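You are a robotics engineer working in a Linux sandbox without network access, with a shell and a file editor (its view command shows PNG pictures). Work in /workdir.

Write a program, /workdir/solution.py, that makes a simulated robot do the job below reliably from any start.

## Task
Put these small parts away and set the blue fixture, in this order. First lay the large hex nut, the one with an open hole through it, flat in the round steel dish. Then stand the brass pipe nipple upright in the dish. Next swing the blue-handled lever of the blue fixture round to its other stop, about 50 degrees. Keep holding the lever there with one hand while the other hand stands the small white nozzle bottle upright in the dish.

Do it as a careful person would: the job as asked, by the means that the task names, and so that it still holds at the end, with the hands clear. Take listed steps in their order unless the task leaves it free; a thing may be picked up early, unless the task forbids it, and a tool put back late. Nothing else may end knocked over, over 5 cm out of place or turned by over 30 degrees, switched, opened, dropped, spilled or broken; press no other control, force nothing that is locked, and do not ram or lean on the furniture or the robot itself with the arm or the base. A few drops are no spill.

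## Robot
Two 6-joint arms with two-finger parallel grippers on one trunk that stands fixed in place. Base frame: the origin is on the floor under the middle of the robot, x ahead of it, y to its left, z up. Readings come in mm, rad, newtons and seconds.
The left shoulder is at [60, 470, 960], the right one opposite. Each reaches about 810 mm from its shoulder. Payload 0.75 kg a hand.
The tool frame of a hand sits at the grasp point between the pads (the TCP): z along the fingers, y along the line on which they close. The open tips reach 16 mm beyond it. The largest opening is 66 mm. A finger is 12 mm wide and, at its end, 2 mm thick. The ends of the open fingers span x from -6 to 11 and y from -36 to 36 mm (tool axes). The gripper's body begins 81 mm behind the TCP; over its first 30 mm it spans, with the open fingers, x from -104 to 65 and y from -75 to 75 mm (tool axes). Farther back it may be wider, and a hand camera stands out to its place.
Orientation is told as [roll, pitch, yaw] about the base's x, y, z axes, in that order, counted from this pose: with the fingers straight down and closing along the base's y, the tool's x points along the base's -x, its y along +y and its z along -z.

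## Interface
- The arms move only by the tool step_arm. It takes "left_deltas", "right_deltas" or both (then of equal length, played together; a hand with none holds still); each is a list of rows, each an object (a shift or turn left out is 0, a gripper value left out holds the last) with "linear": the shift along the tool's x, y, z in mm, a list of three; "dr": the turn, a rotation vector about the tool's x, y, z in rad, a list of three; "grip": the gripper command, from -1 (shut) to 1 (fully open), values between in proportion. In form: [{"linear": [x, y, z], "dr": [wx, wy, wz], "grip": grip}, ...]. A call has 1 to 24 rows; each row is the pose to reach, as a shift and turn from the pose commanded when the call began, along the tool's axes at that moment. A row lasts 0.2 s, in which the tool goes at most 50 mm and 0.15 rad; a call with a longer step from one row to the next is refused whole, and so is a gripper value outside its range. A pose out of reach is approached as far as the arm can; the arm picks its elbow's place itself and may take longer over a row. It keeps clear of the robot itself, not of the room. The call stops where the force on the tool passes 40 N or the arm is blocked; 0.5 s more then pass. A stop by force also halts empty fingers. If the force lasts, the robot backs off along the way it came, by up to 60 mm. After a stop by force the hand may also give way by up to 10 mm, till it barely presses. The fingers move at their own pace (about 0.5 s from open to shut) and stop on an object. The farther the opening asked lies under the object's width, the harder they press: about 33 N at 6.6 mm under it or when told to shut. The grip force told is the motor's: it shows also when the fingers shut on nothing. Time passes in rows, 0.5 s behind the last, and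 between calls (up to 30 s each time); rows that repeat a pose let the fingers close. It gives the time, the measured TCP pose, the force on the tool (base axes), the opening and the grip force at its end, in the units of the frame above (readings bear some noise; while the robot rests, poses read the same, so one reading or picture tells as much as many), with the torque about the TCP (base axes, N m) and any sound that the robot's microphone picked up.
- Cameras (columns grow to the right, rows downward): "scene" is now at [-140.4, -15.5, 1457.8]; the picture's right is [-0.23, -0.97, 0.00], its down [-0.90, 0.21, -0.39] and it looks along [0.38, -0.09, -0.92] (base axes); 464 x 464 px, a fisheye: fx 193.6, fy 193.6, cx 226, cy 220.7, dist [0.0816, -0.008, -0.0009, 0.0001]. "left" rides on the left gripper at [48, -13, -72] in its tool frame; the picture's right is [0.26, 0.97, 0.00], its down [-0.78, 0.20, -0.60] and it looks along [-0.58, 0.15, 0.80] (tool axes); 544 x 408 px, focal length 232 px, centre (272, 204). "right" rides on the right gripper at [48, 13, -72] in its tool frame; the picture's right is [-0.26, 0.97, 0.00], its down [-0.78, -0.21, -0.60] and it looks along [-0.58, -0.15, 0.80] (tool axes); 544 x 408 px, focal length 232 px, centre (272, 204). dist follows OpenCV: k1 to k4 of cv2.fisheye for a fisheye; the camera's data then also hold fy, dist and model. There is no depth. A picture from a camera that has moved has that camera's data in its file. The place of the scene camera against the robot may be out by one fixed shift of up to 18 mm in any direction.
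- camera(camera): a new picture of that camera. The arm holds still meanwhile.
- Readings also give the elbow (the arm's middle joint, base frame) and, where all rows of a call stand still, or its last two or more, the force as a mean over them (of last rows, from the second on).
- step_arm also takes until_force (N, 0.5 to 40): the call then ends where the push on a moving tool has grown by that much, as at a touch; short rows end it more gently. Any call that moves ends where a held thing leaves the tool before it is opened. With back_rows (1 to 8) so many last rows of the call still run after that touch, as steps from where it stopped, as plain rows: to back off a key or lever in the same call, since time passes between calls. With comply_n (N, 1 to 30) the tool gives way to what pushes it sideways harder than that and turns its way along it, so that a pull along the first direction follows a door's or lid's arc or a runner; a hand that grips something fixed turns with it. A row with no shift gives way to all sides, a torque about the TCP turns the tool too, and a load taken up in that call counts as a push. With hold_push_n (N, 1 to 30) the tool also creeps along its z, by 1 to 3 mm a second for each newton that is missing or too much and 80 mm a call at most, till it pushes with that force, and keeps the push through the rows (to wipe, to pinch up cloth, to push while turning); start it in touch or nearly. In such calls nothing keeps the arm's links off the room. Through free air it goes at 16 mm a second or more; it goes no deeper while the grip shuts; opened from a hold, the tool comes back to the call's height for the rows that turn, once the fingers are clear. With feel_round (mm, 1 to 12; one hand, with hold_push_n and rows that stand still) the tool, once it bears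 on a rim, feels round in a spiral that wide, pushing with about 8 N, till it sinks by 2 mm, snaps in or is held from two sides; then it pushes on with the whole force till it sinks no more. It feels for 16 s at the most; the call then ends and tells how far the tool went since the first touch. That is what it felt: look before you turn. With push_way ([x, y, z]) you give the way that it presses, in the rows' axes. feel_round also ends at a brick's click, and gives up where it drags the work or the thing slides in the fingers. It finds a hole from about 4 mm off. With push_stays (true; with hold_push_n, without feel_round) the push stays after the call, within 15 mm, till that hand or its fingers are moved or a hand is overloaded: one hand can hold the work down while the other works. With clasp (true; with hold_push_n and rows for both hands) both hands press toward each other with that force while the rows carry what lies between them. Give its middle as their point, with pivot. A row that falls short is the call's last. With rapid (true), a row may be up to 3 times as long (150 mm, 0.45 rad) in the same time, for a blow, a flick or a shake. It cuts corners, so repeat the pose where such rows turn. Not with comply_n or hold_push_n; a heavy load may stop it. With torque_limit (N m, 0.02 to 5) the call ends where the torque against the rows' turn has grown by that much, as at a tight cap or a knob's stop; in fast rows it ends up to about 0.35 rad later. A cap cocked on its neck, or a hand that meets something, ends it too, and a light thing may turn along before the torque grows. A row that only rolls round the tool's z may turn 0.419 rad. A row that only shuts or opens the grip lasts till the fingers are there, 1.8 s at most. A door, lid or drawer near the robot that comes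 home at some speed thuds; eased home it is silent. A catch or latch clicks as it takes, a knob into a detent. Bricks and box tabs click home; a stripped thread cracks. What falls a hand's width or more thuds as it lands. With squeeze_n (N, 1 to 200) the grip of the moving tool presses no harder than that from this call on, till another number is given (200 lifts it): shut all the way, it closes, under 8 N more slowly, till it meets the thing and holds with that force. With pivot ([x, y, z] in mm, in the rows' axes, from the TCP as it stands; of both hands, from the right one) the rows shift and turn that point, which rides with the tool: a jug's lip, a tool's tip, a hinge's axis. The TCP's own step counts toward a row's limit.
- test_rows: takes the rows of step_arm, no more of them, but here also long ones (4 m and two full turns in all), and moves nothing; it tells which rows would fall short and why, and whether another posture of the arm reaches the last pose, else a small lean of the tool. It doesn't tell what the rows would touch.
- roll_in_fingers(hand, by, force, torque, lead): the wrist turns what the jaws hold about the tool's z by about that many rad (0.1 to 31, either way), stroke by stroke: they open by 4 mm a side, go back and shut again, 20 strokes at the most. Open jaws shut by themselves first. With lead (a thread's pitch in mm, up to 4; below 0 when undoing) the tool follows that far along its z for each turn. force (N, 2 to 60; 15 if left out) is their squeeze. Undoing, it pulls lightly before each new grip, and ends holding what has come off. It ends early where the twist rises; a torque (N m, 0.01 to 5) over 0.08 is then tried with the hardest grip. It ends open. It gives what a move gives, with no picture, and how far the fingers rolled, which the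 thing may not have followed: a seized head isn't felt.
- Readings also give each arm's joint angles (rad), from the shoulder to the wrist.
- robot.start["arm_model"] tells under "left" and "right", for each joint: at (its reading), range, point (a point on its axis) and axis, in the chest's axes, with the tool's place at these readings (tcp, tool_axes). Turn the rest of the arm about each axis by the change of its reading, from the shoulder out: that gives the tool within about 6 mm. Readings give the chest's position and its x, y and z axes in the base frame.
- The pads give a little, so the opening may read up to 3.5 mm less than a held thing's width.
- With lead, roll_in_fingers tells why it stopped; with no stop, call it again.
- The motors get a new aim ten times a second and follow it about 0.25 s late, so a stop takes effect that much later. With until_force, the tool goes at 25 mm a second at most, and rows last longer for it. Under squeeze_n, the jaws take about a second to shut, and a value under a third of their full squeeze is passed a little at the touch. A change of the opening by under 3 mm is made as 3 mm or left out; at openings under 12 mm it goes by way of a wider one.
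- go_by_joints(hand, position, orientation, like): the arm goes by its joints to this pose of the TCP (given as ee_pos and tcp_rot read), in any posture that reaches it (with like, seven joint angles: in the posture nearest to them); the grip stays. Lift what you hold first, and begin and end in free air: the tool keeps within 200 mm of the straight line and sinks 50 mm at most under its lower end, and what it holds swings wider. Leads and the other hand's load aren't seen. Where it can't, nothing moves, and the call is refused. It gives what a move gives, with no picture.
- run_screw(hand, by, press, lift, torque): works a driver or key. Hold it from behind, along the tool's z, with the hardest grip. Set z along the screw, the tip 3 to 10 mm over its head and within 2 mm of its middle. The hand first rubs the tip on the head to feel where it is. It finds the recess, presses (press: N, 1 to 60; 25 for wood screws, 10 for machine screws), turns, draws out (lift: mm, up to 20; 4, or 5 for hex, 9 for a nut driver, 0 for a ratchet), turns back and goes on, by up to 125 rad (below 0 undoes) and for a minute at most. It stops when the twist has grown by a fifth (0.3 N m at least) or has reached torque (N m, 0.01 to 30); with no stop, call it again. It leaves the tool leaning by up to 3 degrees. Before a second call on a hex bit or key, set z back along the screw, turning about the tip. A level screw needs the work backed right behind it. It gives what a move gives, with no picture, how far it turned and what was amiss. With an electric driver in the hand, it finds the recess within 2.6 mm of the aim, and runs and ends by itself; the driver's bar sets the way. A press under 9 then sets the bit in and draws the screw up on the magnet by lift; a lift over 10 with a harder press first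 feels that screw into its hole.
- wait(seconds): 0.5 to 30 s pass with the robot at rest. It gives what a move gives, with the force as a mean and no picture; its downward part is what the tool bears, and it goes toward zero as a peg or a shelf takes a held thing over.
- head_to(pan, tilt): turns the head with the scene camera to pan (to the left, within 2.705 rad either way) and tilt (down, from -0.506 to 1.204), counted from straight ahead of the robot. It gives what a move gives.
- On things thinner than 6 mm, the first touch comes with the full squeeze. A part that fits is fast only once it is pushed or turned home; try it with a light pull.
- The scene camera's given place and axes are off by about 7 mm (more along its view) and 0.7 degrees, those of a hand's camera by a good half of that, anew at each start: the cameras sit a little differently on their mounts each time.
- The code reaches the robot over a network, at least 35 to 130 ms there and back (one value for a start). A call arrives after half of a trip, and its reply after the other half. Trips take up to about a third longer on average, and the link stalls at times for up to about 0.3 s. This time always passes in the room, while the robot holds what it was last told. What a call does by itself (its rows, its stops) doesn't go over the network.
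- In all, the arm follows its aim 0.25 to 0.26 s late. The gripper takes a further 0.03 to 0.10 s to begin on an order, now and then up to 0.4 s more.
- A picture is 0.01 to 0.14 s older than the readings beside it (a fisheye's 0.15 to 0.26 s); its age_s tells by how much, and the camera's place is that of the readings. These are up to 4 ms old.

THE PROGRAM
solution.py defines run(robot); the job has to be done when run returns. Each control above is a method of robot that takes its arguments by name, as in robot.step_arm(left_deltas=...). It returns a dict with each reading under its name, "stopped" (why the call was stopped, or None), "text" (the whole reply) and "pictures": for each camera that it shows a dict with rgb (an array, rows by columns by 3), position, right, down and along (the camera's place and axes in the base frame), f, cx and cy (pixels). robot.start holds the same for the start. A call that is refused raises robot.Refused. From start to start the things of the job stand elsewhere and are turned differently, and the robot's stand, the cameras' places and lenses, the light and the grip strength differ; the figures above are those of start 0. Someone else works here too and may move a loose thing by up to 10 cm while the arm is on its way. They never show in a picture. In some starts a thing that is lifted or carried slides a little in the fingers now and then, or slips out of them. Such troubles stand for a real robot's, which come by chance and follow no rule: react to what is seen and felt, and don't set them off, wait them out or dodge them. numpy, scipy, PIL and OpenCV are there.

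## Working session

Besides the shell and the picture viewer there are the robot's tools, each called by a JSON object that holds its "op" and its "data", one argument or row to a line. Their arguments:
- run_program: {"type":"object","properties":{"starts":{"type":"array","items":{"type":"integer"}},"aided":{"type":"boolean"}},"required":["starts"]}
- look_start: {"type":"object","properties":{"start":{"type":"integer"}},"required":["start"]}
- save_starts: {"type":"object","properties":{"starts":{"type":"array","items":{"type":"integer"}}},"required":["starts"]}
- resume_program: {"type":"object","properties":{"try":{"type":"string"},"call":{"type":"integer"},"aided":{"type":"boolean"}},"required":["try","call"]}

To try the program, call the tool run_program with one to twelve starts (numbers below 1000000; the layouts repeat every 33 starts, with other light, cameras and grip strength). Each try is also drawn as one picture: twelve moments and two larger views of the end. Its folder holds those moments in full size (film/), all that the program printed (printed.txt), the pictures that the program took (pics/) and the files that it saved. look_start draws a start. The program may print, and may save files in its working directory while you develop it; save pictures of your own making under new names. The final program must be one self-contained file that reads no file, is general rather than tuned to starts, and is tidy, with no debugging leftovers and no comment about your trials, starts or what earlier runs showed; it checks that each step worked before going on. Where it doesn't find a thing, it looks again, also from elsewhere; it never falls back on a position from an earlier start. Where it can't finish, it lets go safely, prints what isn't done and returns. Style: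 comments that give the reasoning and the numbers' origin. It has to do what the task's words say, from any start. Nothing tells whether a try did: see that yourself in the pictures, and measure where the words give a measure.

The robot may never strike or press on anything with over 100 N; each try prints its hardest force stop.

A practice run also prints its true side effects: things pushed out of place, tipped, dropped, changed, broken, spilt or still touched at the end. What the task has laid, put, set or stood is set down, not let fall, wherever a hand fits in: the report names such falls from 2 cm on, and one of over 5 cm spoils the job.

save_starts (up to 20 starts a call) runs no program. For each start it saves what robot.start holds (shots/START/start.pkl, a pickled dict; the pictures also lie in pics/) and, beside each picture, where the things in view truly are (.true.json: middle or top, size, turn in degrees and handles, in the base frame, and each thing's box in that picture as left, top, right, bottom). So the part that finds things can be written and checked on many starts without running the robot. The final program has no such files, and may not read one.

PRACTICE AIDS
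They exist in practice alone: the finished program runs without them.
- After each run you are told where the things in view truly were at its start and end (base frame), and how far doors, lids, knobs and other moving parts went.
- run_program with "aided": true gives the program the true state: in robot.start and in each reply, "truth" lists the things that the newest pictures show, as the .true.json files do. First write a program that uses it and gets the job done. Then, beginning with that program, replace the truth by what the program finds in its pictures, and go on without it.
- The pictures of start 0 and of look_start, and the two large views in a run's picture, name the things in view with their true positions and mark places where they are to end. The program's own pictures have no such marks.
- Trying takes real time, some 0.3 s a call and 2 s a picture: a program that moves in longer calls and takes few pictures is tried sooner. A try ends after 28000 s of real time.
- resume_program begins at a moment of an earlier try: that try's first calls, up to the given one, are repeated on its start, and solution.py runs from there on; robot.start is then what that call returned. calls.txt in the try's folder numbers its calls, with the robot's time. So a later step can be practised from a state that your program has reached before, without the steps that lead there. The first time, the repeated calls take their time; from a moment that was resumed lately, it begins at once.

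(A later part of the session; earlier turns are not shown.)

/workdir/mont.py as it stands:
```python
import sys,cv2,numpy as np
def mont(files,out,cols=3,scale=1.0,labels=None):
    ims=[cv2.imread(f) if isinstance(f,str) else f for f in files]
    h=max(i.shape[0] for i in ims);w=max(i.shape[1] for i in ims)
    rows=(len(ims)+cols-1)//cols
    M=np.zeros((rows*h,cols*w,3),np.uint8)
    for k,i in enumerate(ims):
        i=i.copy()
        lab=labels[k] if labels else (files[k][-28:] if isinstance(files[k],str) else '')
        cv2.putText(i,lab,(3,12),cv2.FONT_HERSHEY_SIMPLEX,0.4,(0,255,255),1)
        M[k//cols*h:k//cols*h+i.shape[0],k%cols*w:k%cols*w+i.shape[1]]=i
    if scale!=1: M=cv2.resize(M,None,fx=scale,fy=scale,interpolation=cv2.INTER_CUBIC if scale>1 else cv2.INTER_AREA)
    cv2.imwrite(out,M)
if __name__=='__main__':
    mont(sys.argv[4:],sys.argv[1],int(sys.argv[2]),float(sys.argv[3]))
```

View /workdir/v/a.png

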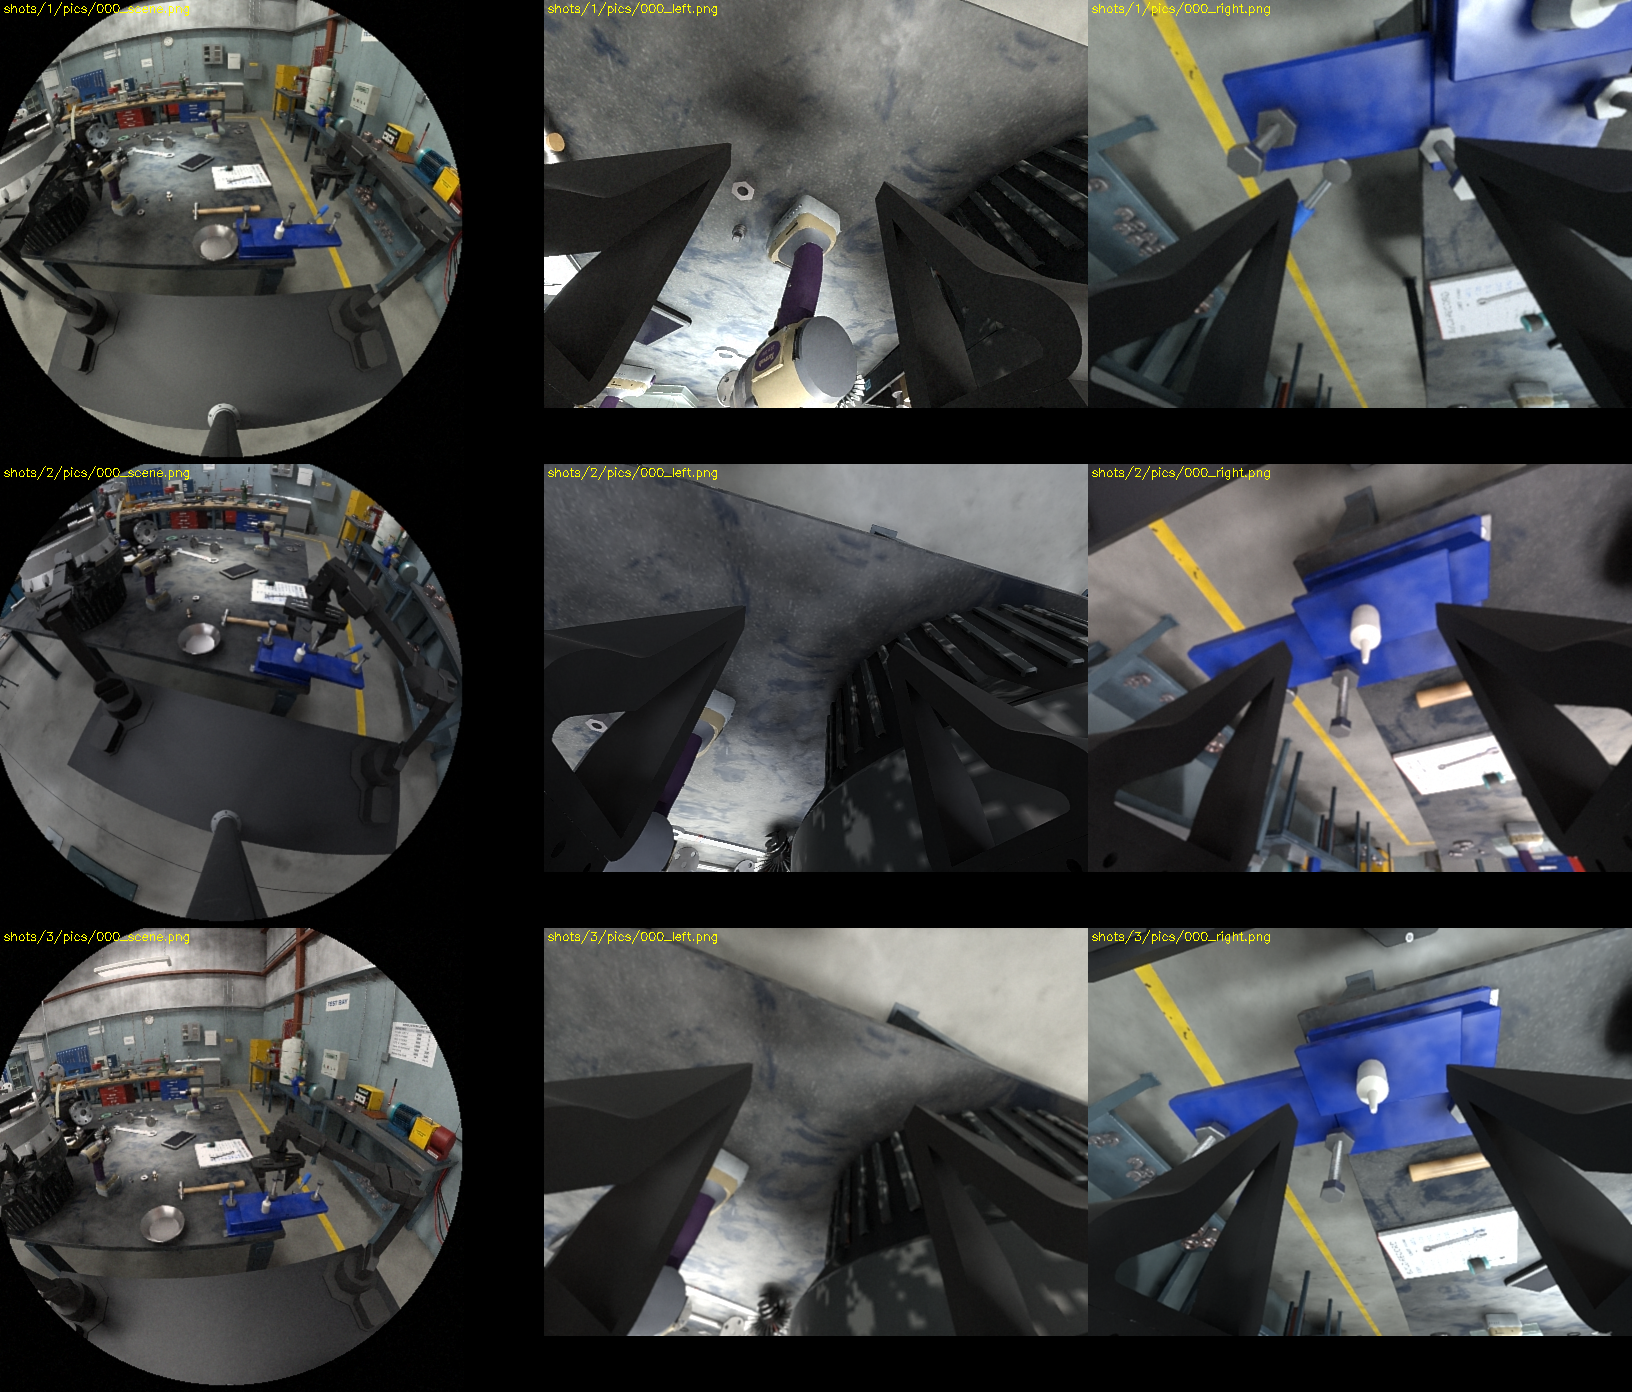

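View /workdir/v/b.png

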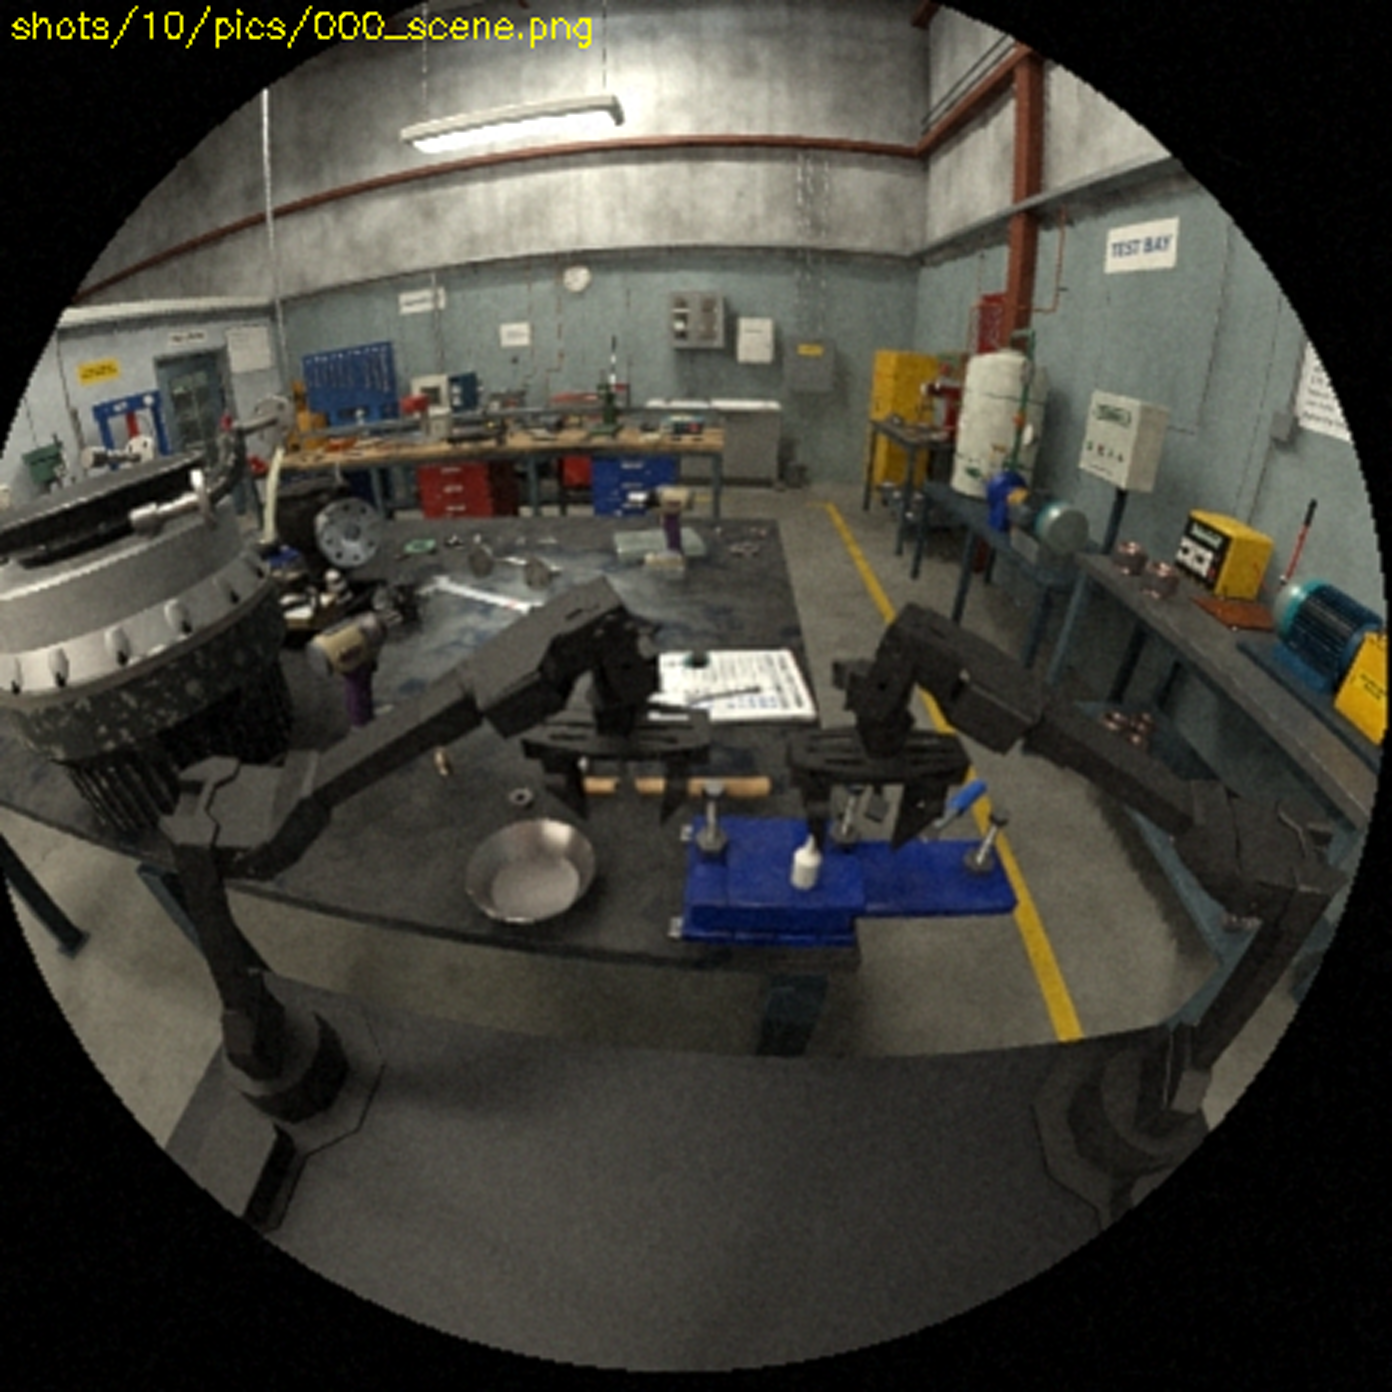

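```bash
cd /workdir; mkdir -p dev; cat > dev/lib0.py <<'E'
import numpy as np, pickle, time
from scipy.spatial.transform import Rotation as Rot
R0=np.diag([-1.,1,-1])
def pose(r,h):
    return np.array(r[h+'_ee_pos'],float), Rot.from_euler('xyz',r[h+'_tcp_rot']).as_matrix()@R0
def ori(yaw=0,tilt=0,az=None):
    az=yaw if az is None else az
    ax=np.array([np.sin(az),-np.cos(az),0])
    return Rot.from_rotvec(ax*tilt).as_matrix()@Rot.from_euler('z',yaw).as_matrix()@R0
class Bot:
    def __init__(s,robot):
        s.robot=robot; s.r=robot.start; s.log=[('start',None,robot.start)]
    def call(s,name,**k):
        t=time.time()
        r=getattr(s.robot,name)(**k)
        s.log.append((name,k,r))
        if 'left_ee_pos' in r: s.r=r
        print(len(s.log)-1,name,'pics',list(r.get('pictures',{})),'stop',r.get('stopped'),'t',r.get('t'),'real %.1f'%(time.time()-t))
        return r
    def move(s,h,p,R,grip=None,step=30,rs=0.1,**k):
        p0,Rc=pose(s.r,h)
        d=Rc.T@(np.array(p,float)-p0); w=Rot.from_matrix(Rc.T@R).as_rotvec()
        n=int(max(1,np.ceil(np.linalg.norm(d)/step),np.ceil(np.linalg.norm(w)/rs)))
        n=min(n,24)
        rows=[{'linear':list(d*(i+1)/n),'dr':list(w*(i+1)/n)} for i in range(n)]
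        if grip is not None:
            for x in rows: x['grip']=grip
        r=s.call('step_arm',**{h+'_deltas':rows},**k)
        p1,R1=pose(r,h)
        print('   ',h,'want',np.round(p,1),'err',np.round(p1-p,1),np.round(np.degrees(Rot.from_matrix(R1@R.T).as_rotvec()),1),'F',r[h+'_force'],'w',r[h+'_width'],'q',r[h+'_joint angles'])
        return r
    def cam(s,c): return s.call('camera',camera=c)
    def save(s):
        def cl(r):
            o={k:v for k,v in dict(r).items() if k!='pictures'}
            o['pictures']={c:dict(p) for c,p in r.get('pictures',{}).items()}
            return o
        pickle.dump([(n,k,cl(r)) for n,k,r in s.log],open('log.pkl','wb'))
E
cat > dev/e1.py <<'E'
def run(robot):
    b=Bot(robot)
    try:
        print(robot.start.get('truth'))
        r=b.call('head_to',pan=0.0,tilt=0.7); print(r['text'])
        r=b.cam('scene'); print(r['text'])
        r=b.move('right',[430,-380,1080],ori(0)); print(r['text'])
        b.cam('right')
        b.move('right',[530,-410,1020],ori(0)); b.cam('right')
        b.move('right',[555,-439,980],ori(-0.8)); b.cam('right')
        b.move('right',[400,-300,1120],ori(0))
        b.move('left',[350,110,1050],ori(0)); b.cam('left')
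        b.move('left',[480,280,1050],ori(0)); b.cam('left')
        b.move('left',[560,280,1000],ori(0,0.3)); b.cam('left')
        b.move('left',[610,281,960],ori(0,0.3)); b.cam('left')
        b.move('left',[610,281,960],ori(0,0.3),grip=-1); b.cam('left')
        b.move('left',[450,100,1100],ori(0,0.0),grip=1); 
        b.move('right',[400,-150,1150],ori(1.2,1.0)); b.cam('right'); b.cam('scene')
        b.move('left',[450,100,1100],ori(1.2,0.0),grip=1);  b.cam('right'); b.cam('scene')
    finally:
        b.save()
E
cat dev/lib0.py dev/e1.py > solution.py
```

```text
(no output)
```

{"op": "run_program", "data": {
  "starts": [0],
  "aided": true
}}

```text
start 0: the program ran to its end; ended at 27 s after 26 calls; force stops 0; side effects: none; picture: runs/003_start0/film.png
truly, at the start (base frame, mm): heavy hex nut middle [629.0, 281.0, 888.0], turned -23.0 degrees; steel sorting dish middle [374.0, 110.0, 901.0], turned -120.0 degrees; brass pipe nipple middle [576.0, 388.0, 903.0], turned -74.0 degrees; blue holding fixture swing arm middle [527.0, -408.0, 896.0], turned to 0.0 degrees (shut 0.0, open 50.0); thread lock bottle middle [340.0, -150.0, 1002.0], turned 90.0 degrees; hammer middle [565.0, 30.0, 896.0], turned 94.0 degrees
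truly, at the end (base frame, mm): heavy hex nut middle [629.0, 281.0, 888.0], turned -23.0 degrees; steel sorting dish middle [374.0, 110.0, 901.0], turned -120.0 degrees; brass pipe nipple middle [576.0, 388.0, 903.0], turned -74.0 degrees; blue holding fixture swing arm middle [527.0, -408.0, 896.0], turned to 0.0 degrees (shut 0.0, open 50.0); thread lock bottle middle [340.0, -150.0, 1002.0], turned 90.0 degrees; hammer middle [565.0, 30.0, 896.0], turned 94.0 degrees; pipe plug middle [654.0, 441.0, 894.0], turned -10.0 degrees; small combination spanner middle [820.0, -49.0, 899.0], turned 110.0 degrees; impact driver middle [604.0, 551.0, 1031.0], turned -22.0 degrees; impact driver battery catch middle [672.0, 523.0, 904.0], turned to -0.0 degrees (shut 0.0, open 12.0); battery pack middle [613.0, 547.0, 901.0], turned -22.0 degrees
truly, parts that move: blue holding fixture swing arm turns from 0 (shut) to 50 (open) degrees: 0 at the start, 0 to 0 on the way, 0 at the end; impact driver battery catch turns from 0 (shut) to 12 (open) degrees: -0 at the start, -0 to -0 on the way, -0 at the end
, 0.0, 1.121, 0.009, 1.604, 0.122]
6 camera pics ['right'] stop None t None real 1.0
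7 step_arm pics [] stop None t 8.1 real 3.0
    right want [ 555 -439  980] err [-1.2  0.7  1.2] [0.2 0.2 0.5] F [-19.6, -1.3, -3.7] w 66.1 q [0.063, 0.499, 0.0, 1.117, 0.003, 1.529, 0.853]
8 camera pics ['right'] stop None t None real 1.5
9 step_arm pics [] stop None t 10.7 real 3.2
    right want [ 400 -300 1120] err [  7.2  -0.1 -15.5] [-0.9  0.6 -0.8] F [0.4, 0.1, -7.7] w 66.1 q [0.459, 0.119, 0.0, 1.272, -0.009, 1.768, 0.471]
10 step_arm pics [] stop None t 12.1 real 1.7
    left want [ 350  110 1050] err [ 1.5 -1.8 -9.1] [1.2 1.1 0.1] F [14.5, -19.3, 6.5] w 66.1 q [0.892, 0.4, 0.0, 1.08, 0.003, 1.691, 0.892]
11 camera pics ['left'] stop None t None real 0.9
12 step_arm pics [] stop None t 14.4 real 2.5
    left want [ 480  280 1050] err [-2.3  2.6 10. ] [-1.7 -0.8  0.2] F [-18.4, 7.1, -8.3] w 66.1 q [0.412, 0.335, 0.0, 1.115, 0.021, 1.667, 0.417]
13 camera pics ['left'] stop None t None real 1.6
14 step_arm pics [] stop None t 16.0 real 2.2
    left want [ 560  280 1000] err [ 0.6 -0.1  3.8] [-0.4 -0.1 -0.3] F [2.1, -0.9, 5.4] w 66.1 q [0.403, 0.435, 0.0, 1.18, -0.115, 1.25, 0.421]
15 camera pics ['left'] stop None t None real 1.1
16 step_arm pics [] stop None t 17.4 real 2.0
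    left want [610 281 960] err [-2.5 -2.1 -4. ] [0.1 0.2 0.3] F [-22.4, 9.0, -5.0] w 66.1 q [0.374, 0.637, 0.0, 0.997, -0.115, 1.236, 0.4]
17 camera pics ['left'] stop None t None real 1.0
18 step_arm pics [] stop None t 18.9 real 2.0
    left want [610 281 960] err [1.4 0.9 0.4] [-0.1  0.  -0.1] F [-21.8, 8.4, -4.7] w 0.0 q [0.365, 0.642, 0.0, 0.974, -0.108, 1.248, 0.38]
19 camera pics ['left'] stop None t None real 1.0
20 step_arm pics [] stop None t 21.4 real 3.8
    left want [ 450  100 1100] err [ 40.3  48.8 -34. ] [ 0.2 -5.1 -0.2] F [-3.7, 3.9, 1.2] w 65.8 q [0.663, 0.815, 0.0, 0.26, -0.063, 1.997, 0.63]
21 step_arm pics [] stop None t 25.4 real 7.0
    right want [ 400 -150 1150] err [-6.  -0.5 13.2] [ 0.1 -1.2  0.3] F [0.6, 0.2, 5.9] w 66.1 q [0.539, -0.141, 0.0, 1.698, 0.759, 0.845, -0.974]
22 camera pics ['right'] stop None t None real 1.0
23 camera pics ['scene'] stop None t None real 1.2
24 step_arm pics [] stop None t 26.6 real 1.4
    left want [ 450  100 1100] err [ 38.8  46.9 -39.1] [  2.8  -3.4 -66.4] F [1.4, -1.4, 2.8] w 65.8 q [0.665, 0.841, 0.0, 0.229, -0.056, 2.021, 0.679]
25 camera pics ['right'] stop None t None real 1.0
26 camera pics ['scene'] stop None t None real 1.3
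```

```bash
cd /workdir; ls runs/003_start0 runs/003_start0/*/; head -c 5000 runs/003_start0/printed.txt; cat runs/003_start0/calls.txt | head -8
```

```text
runs/003_start0:
calls.txt
film
film.png
log.pkl
pics
printed.txt
solution.py

runs/003_start0/film/:
00_0s.png
01_2s.png
02_2s.png
03_8s.png
04_14s.png
05_14s.png
06_21s.png
07_21s.png
08_26s.png
09_27s.png
10_27s.png
11_27s.png

runs/003_start0/pics/:
000_left.json
000_left.png
000_right.json
000_right.png
000_scene.json
000_scene.png
002_scene.json
002_scene.png
004_right.json
004_right.png
006_right.json
006_right.png
009_right.json
009_right.png
012_left.json
012_left.png
015_left.json
015_left.png
017_left.json
017_left.png
019_left.json
019_left.png
021_left.json
021_left.png
025_right.json
025_right.png
026_scene.json
026_scene.png
028_right.json
028_right.png
029_scene.json
029_scene.png
[{'name': 'heavy hex nut', 'centre': [629.0, 281.0, 888.0], 'size': [34.0, 34.0, 17.0], 'yaw': -23.0, 'tilt': 0, 'foot_top_z': [880.0, 897.0]}, {'name': 'steel sorting dish', 'centre': [374.0, 110.0, 901.0], 'size': [170.0, 166.0, 42.0], 'yaw': -120.0, 'tilt': 0, 'foot_top_z': [880.0, 922.0]}, {'name': 'brass pipe nipple', 'centre': [576.0, 388.0, 903.0], 'size': [31.0, 27.0, 46.0], 'yaw': -74.0, 'tilt': 0, 'foot_top_z': [880.0, 926.0]}, {'name': 'blue holding fixture swing arm', 'centre': [527.0, -408.0, 896.0], 'handles': [[555.0, -439.0, 896.0]], 'moves': 'turns', 'axis': [0.0, 0.0, 1.0], 'pivot': [475.0, -350.0, 896.0], 'now': 0.0, 'shut_open': [0.0, 50.0]}, {'name': 'thread lock bottle', 'centre': [340.0, -150.0, 1002.0], 'size': [28.0, 28.0, 75.0], 'yaw': 90.0, 'tilt': 0, 'foot_top_z': [965.0, 1040.0]}, {'name': 'hammer', 'centre': [565.0, 30.0, 896.0], 'size': [310.0, 106.0, 31.0], 'yaw': 94.0, 'tilt': 0, 'foot_top_z':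 [880.0, 911.0], 'handles': [[570.0, -40.0, 893.0]]}]
1 head_to pics [] stop None t 1.4 real 1.8
t: 1.4
left_ee_pos: [281.8, 68.2, 1119.9]
left_tcp_rot: [0.009, 0.006, -0.002]
left_force: [3.9, -5.8, 4.5]
left_torque: [0.01, 0.11, -0.04]
left_width: 66.1
left_gripper_force: 0.0
left_joint angles: [1.065, 0.449, 0.0, 0.728, 0.002, 1.976, 1.063]
left_elbow: [149.1, 308.9, 1203.9]
right_ee_pos: [301.1, -187.2, 1120.6]
right_tcp_rot: [-0.009, 0.007, 0.002]
right_force: [-1.2, -0.7, -0.9]
right_torque: [0.03, -0.04, 0.02]
right_width: 66.1
right_gripper_force: 0.1
right_joint angles: [0.864, 0.073, 0.0, 1.278, 0.0, 1.803, 0.862]
right_elbow: [113.2, -408.0, 1255.1]
chest position: [0.0, -0.0, 960.1]
chest axes: [[1.0, 0.0, 0.0], [0.0, 1.0, 0.0], [0.0, 0.0, 1.0]]
head pan, tilt: [0.0, 0.698]
2 camera pics ['scene'] stop None t None real 1.9
taken
3 step_arm pics [] stop None t 3.8 real 3.3
    right want [ 430 -380 1080] err [-3.9  0.9  1.3] [ 0.3  0.3 -0. ] F [-14.4, -2.6, -6.7] w 66.1 q [0.239, 0.066, 0.0, 1.419, 0.005, 1.662, 0.239]
t: 3.8
left_ee_pos: [281.7, 68.2, 1119.8]
left_tcp_rot: [0.009, 0.006, -0.002]
left_force: [2.6, -4.9, 2.8]
left_torque: [0.01, 0.07, -0.04]
left_width: 66.1
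left_gripper_force: 0.0
left_joint angles: [1.066, 0.449, 0.0, 0.728, 0.002, 1.976, 1.063]
left_elbow: [149.1, 308.9, 1203.9]
right_ee_pos: [426.1, -379.1, 1081.3]
right_tcp_rot: [0.005, 0.005, 0.0]
right_force: [-14.4, -2.6, -6.7]
right_torque: [-0.18, 0.33, -0.04]
right_width: 66.1
right_gripper_force: 0.1
right_joint angles: [0.239, 0.066, 0.0, 1.419, 0.005, 1.662, 0.239]
right_elbow: [137.0, -450.9, 1254.9]
right joints allow a turn about the tool's z of: [2.793, -3.142]
chest position: [0.0, -0.0, 960.1]
chest axes: [[1.0, 0.0, 0.0], [0.0, 1.0, 0.0], [0.0, 0.0, 1.0]]
head pan, tilt: [0.0, 0.698]
4 camera pics ['right'] stop None t None real 1.0
5 step_arm pics [] stop None t 5.5 real 2.2
    right want [ 530 -410 1020] err [ 2.4 -0.3 -1.8] [ 0.4  0.3 -0. ] F [-19.1, -1.3, -7.2] w 66.1 q [0.122, 0.422, 0.0, 1.121, 0.009, 1.604, 0.122]
6 camera pics ['right'] stop None t None real 1.0
7 step_arm pics [] stop None t 8.1 real 3.0
    right want [ 555 -439  980] err [-1.2  0.7  1.2] [0.2 0.2 0.5] F [-19.6, -1.3, -3.7] w 66.1 q [0.063, 0.499, 0.0, 1.117, 0.003, 1.529, 0.853]
8 camera pics ['right'] stop None t None real 1.5
9 step_arm pics [] stop None t 10.7 real 3.2
    right want [ 400 -300 1120] err [  7.2  -0.1 -15.5] [-0.9  0.6 -0.8] F [0.4, 0.1, -7.7] w 66.1 q [0.459, 0.119, 0.0, 1.272, -0.009, 1.768, 0.471]
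10 step_arm pics [] stop None t 12.1 real 1.7
    left want [ 350  110 1050] err [ 1.5 -1.8 -9.1] [1.2 1.1 0.1] F [14.5, -19.3, 6.5] w 66.1 q [0.892, 0.4, 0.0, 1.08, 0.003, 1.691, 0.892]
11 camera pics ['left'] stop None t None real 0.9
12 step_arm pics [] stop None t 14.4 real 2.5
    left want [ 480  280 1050] err [-2.3  2.6 10. ] [-1.7 -0.8  0.2] F [-18.4, 7.1, -8.3] w 66.1 q [0.412, 0.335, 0.0, 1.115, 0.021, 1.667, 0.417]
13 camera pics ['left'] stop None t None real 1.6
14 step_arm pics [] stop None t 16.0 real 2.2
    left want [ 560  280 1000] err [ 0.6 -0.1  3.8] [-0.4 -0.1 -0.3] F [2.1, -0.9, 5.4] w 66.1 q [0.403, 0.435, 0.0, 1.18, -0.115, 1.25, 0.421]
15 camera pics ['left'] stop None t None real 1.1
16 step_arm pics [] stop None t 17.4 real 2.0
    left want [610 281 960] err [-2.5 -2.1 -4. ] [0.1 0.2 0.3] F [-22.4, 9.0, -5.0] w 66.1 q [0.374, 0.637, 0.0, 0.997, -0.115, 1.236, 0.4]
17 camera pics ['left'] stop None t None real 1.0
18 step_arm pics [] stop None t 18.9 real 2.0
    left want [610 281 960] err [1.4 0.9 0.4] [-0.1  0.  -0.1] F [-21.8, 8.4, -4.7] w 0.0 q [0.365, 0.642, 0.0, 0.974, -0.108, 1.248, 0.38]
19 camera pics ['left'] stop None t None real 1.0
20 step_arm pics [] stop None t 21.4 real 3.8
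    left want [ 450  100 1100] err [ 40.3  48.8 -34. ] [ 0.2 -5.1 -0.2] F [-3.7, 3.9, 1.2] w 65.8 q [0.663, 0.815, 0.0, 0.26, -0.063, 1.997, 0.63]
21 step_arm pics [] stop None t 25.4 real 7.0
    right want [ 400 -150 1150] err [-6.  -0.5 13.2] [ 0.1 -1.2  0.3] F [0.6, 0.2, 5.9] w 1 1.4 s head_to
2 1.5 s camera
3 3.8 s step_arm
4 3.9 s camera
5 5.5 s step_arm
6 5.7 s camera
7 8.1 s step_arm
8 8.2 s camera
```

View /workdir/runs/003_start0/film.png

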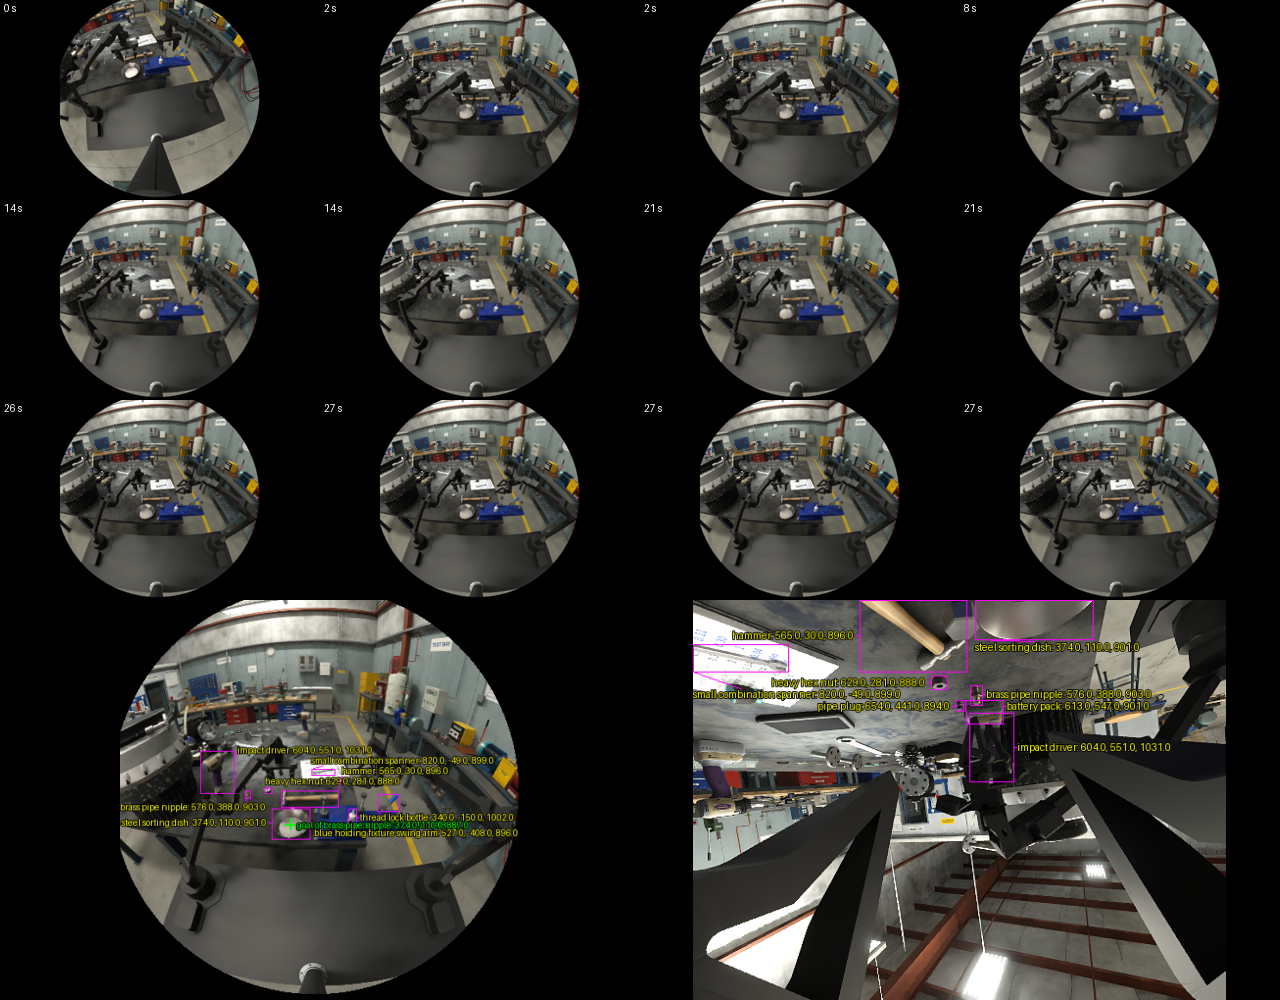

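```bash
cd /workdir; python3 mont.py v/a.png 3 1 runs/003_start0/pics/{004_right,006_right,009_right,012_left,015_left,017_left,019_left,021_left,028_right}.png
```

```text
(no output)
```

View /workdir/v/a.png

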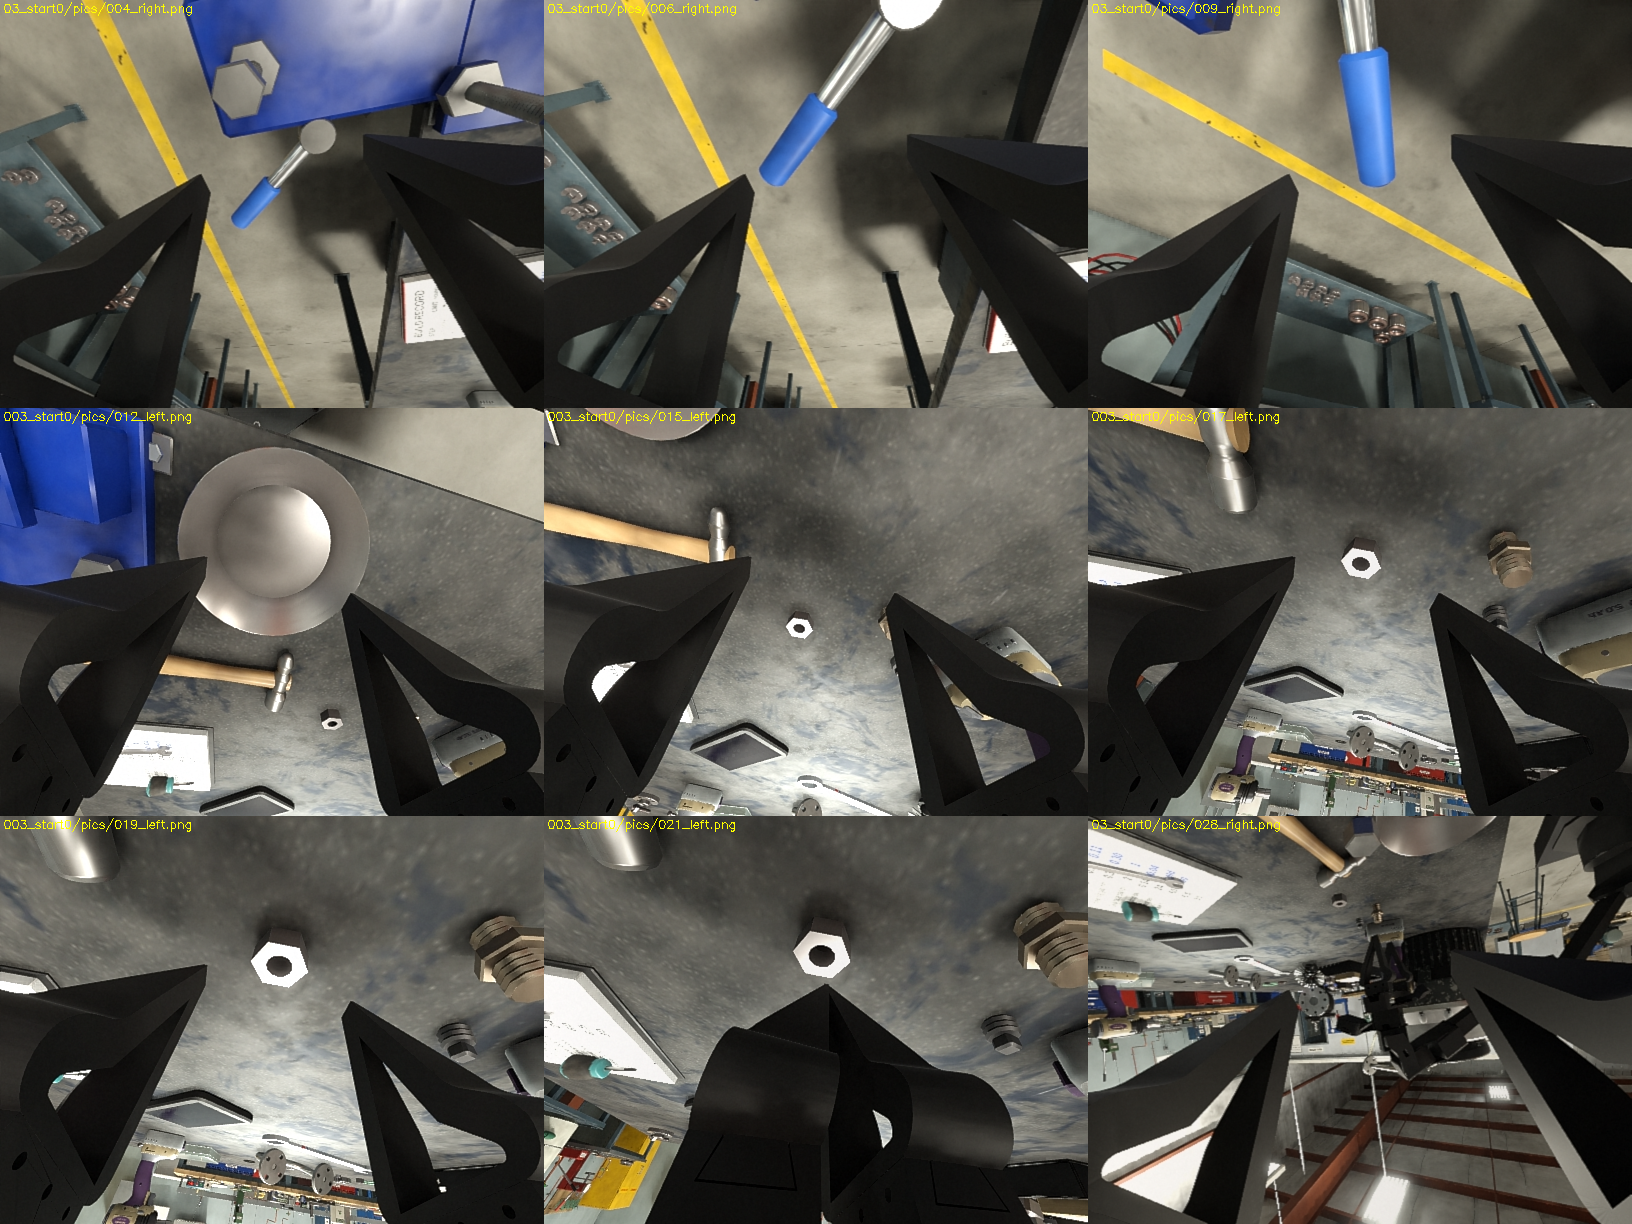

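```bash
cd /workdir; cat > dev/an.py <<'E'
import numpy as np,pickle,cv2,sys
from scipy.spatial.transform import Rotation as Rot
sys.path.insert(0,'/workdir')
from mont import mont
R0=np.diag([-1.,1,-1])
def pose(r,h):
    return np.array(r[h+'_ee_pos'],float), Rot.from_euler('xyz',r[h+'_tcp_rot']).as_matrix()@R0
def camR(p): return np.array([p['right'],p['down'],p['along']]).T
def proj(p,X):
    c=(np.atleast_2d(X)-p['position'])@camR(p)
    if p.get('model')=='fisheye':
        r=np.hypot(c[:,0],c[:,1]); th=np.arctan2(r,c[:,2]); k=p['dist']
        d=th*(1+k[0]*th**2+k[1]*th**4+k[2]*th**6+k[3]*th**8)
        return np.c_[p['cx']+p['f']*d*c[:,0]/r,p['cy']+p['fy']*d*c[:,1]/r]
    return c[:,:2]/c[:,2:]*p['f']+[p['cx'],p['cy']]
def circ(c,r,n=60,ph=0):
    a=np.linspace(0,2*np.pi,n+1)+ph; return np.c_[c[0]+r*np.cos(a),c[1]+r*np.sin(a),np.full(n+1,c[2])]
def draw(im,p,X,col=(0,255,0),s=1):
    c=(np.atleast_2d(X)-p['position'])@camR(p)
    if (c[:,2]<10).any(): return
    u=(proj(p,X)+.5)*s-.5
    cv2.polylines(im,[np.round(u*8).astype(np.int32)],False,col,1,cv2.LINE_AA,3)
def overlay(p,things,s=1):
    im=cv2.resize(p['rgb'][...,::-1].copy(),None,fx=s,fy=s,interpolation=cv2.INTER_CUBIC)
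    for t in things:
        c=t['centre']; n=t['name']
        if n=='heavy hex nut': draw(im,p,circ([c[0],c[1],897],17.3,6,np.radians(t['yaw'])),s=s)
        if 'nipple' in n: draw(im,p,circ([c[0],c[1],926],10.5),s=s)
        if 'dish' in n: draw(im,p,circ([c[0],c[1],922],85),s=s);draw(im,p,circ([c[0],c[1],884],58),s=s)
        if 'bottle' in n: draw(im,p,circ([c[0],c[1],965],14),s=s);draw(im,p,circ([c[0],c[1],1040],2),s=s)
        if 'swing' in n: draw(im,p,np.array([t['pivot'],t['handles'][0]]),s=s)
    return im
E
cat > dev/a1.py <<'E'
from an import *
log=pickle.load(open('/workdir/runs/003_start0/log.pkl','rb'))
things=log[0][2]['truth']; ims=[]
last=log[0][2]
for n,k,r in log:
    if 'left_ee_pos' in r: last=r
    for c,p in r['pictures'].items():
        if c!='scene':
            P,R=pose(last,c)
            print(c,np.round(R.T@(p['position']-P),1),np.round(R.T@camR(p),3).T.tolist(),p['f'],p['cx'],p['cy'], list(r.keys()) if n=='camera' else '')
            ims.append(overlay(p,things))
mont(ims[:9],'/workdir/v/a.png',3)
E
cd dev; python3 a1.py
```

```text
right [ 48.1  12.1 -72.5] [[-0.255, 0.967, -0.001], [-0.776, -0.205, -0.596], [-0.577, -0.151, 0.803]] 231.6 272.0 204.0 
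left [ 48.4 -13.  -73.4] [[0.257, 0.966, -0.002], [-0.776, 0.206, -0.597], [-0.576, 0.155, 0.803]] 231.6 272.0 204.0 
right [ 47.9  11.9 -72.3] [[-0.254, 0.967, -0.0], [-0.777, -0.205, -0.595], [-0.576, -0.151, 0.803]] 231.6 272.0 204.0 ['stopped', 'text', 'taken', 'truth', 'pictures']
right [ 47.5  12.4 -71.9] [[-0.254, 0.967, -0.002], [-0.776, -0.205, -0.597], [-0.577, -0.151, 0.803]] 231.6 272.0 204.0 ['stopped', 'text', 'taken', 'truth', 'pictures']
right [ 47.6  12.8 -72.1] [[-0.256, 0.967, 0.0], [-0.776, -0.205, -0.596], [-0.576, -0.153, 0.803]] 231.6 272.0 204.0 ['stopped', 'text', 'taken', 'truth', 'pictures']
left [ 48.2 -12.4 -72.9] [[0.256, 0.967, 0.0], [-0.777, 0.206, -0.596], [-0.576, 0.152, 0.803]] 231.6 272.0 204.0 ['stopped', 'text', 'taken', 'truth', 'pictures']
left [ 48.6 -12.5 -73.6] [[0.256, 0.967, -0.001], [-0.776, 0.205, -0.596], [-0.576, 0.154, 0.803]] 231.6 272.0 204.0 ['stopped', 'text', 'taken', 'truth', 'pictures']
left [ 48.3 -13.4 -72.1] [[0.257, 0.966, 0.001], [-0.774, 0.207, -0.599], [-0.579, 0.154, 0.801]] 231.6 272.0 204.0 ['stopped', 'text', 'taken', 'truth', 'pictures']
left [ 47.4 -12.9 -73.1] [[0.257, 0.967, 0.0], [-0.776, 0.206, -0.596], [-0.577, 0.153, 0.803]] 231.6 272.0 204.0 ['stopped', 'text', 'taken', 'truth', 'pictures']
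left [ 48.4 -12.9 -73.2] [[0.257, 0.967, -0.002], [-0.776, 0.205, -0.596], [-0.576, 0.155, 0.803]] 231.6 272.0 204.0 ['stopped', 'text', 'taken', 'truth', 'pictures']
right [ 48.5  12.3 -72.9] [[-0.255, 0.967, -0.003], [-0.774, -0.206, -0.599], [-0.58, -0.151, 0.801]] 231.6 272.0 204.0 ['stopped', 'text', 'taken', 'truth', 'pictures']
right [ 48.8  12.5 -72.8] [[-0.256, 0.967, -0.002], [-0.775, -0.207, -0.597], [-0.578, -0.152, 0.802]] 231.6 272.0 204.0 ['stopped', 'text', 'taken', 'truth', 'pictures']
```

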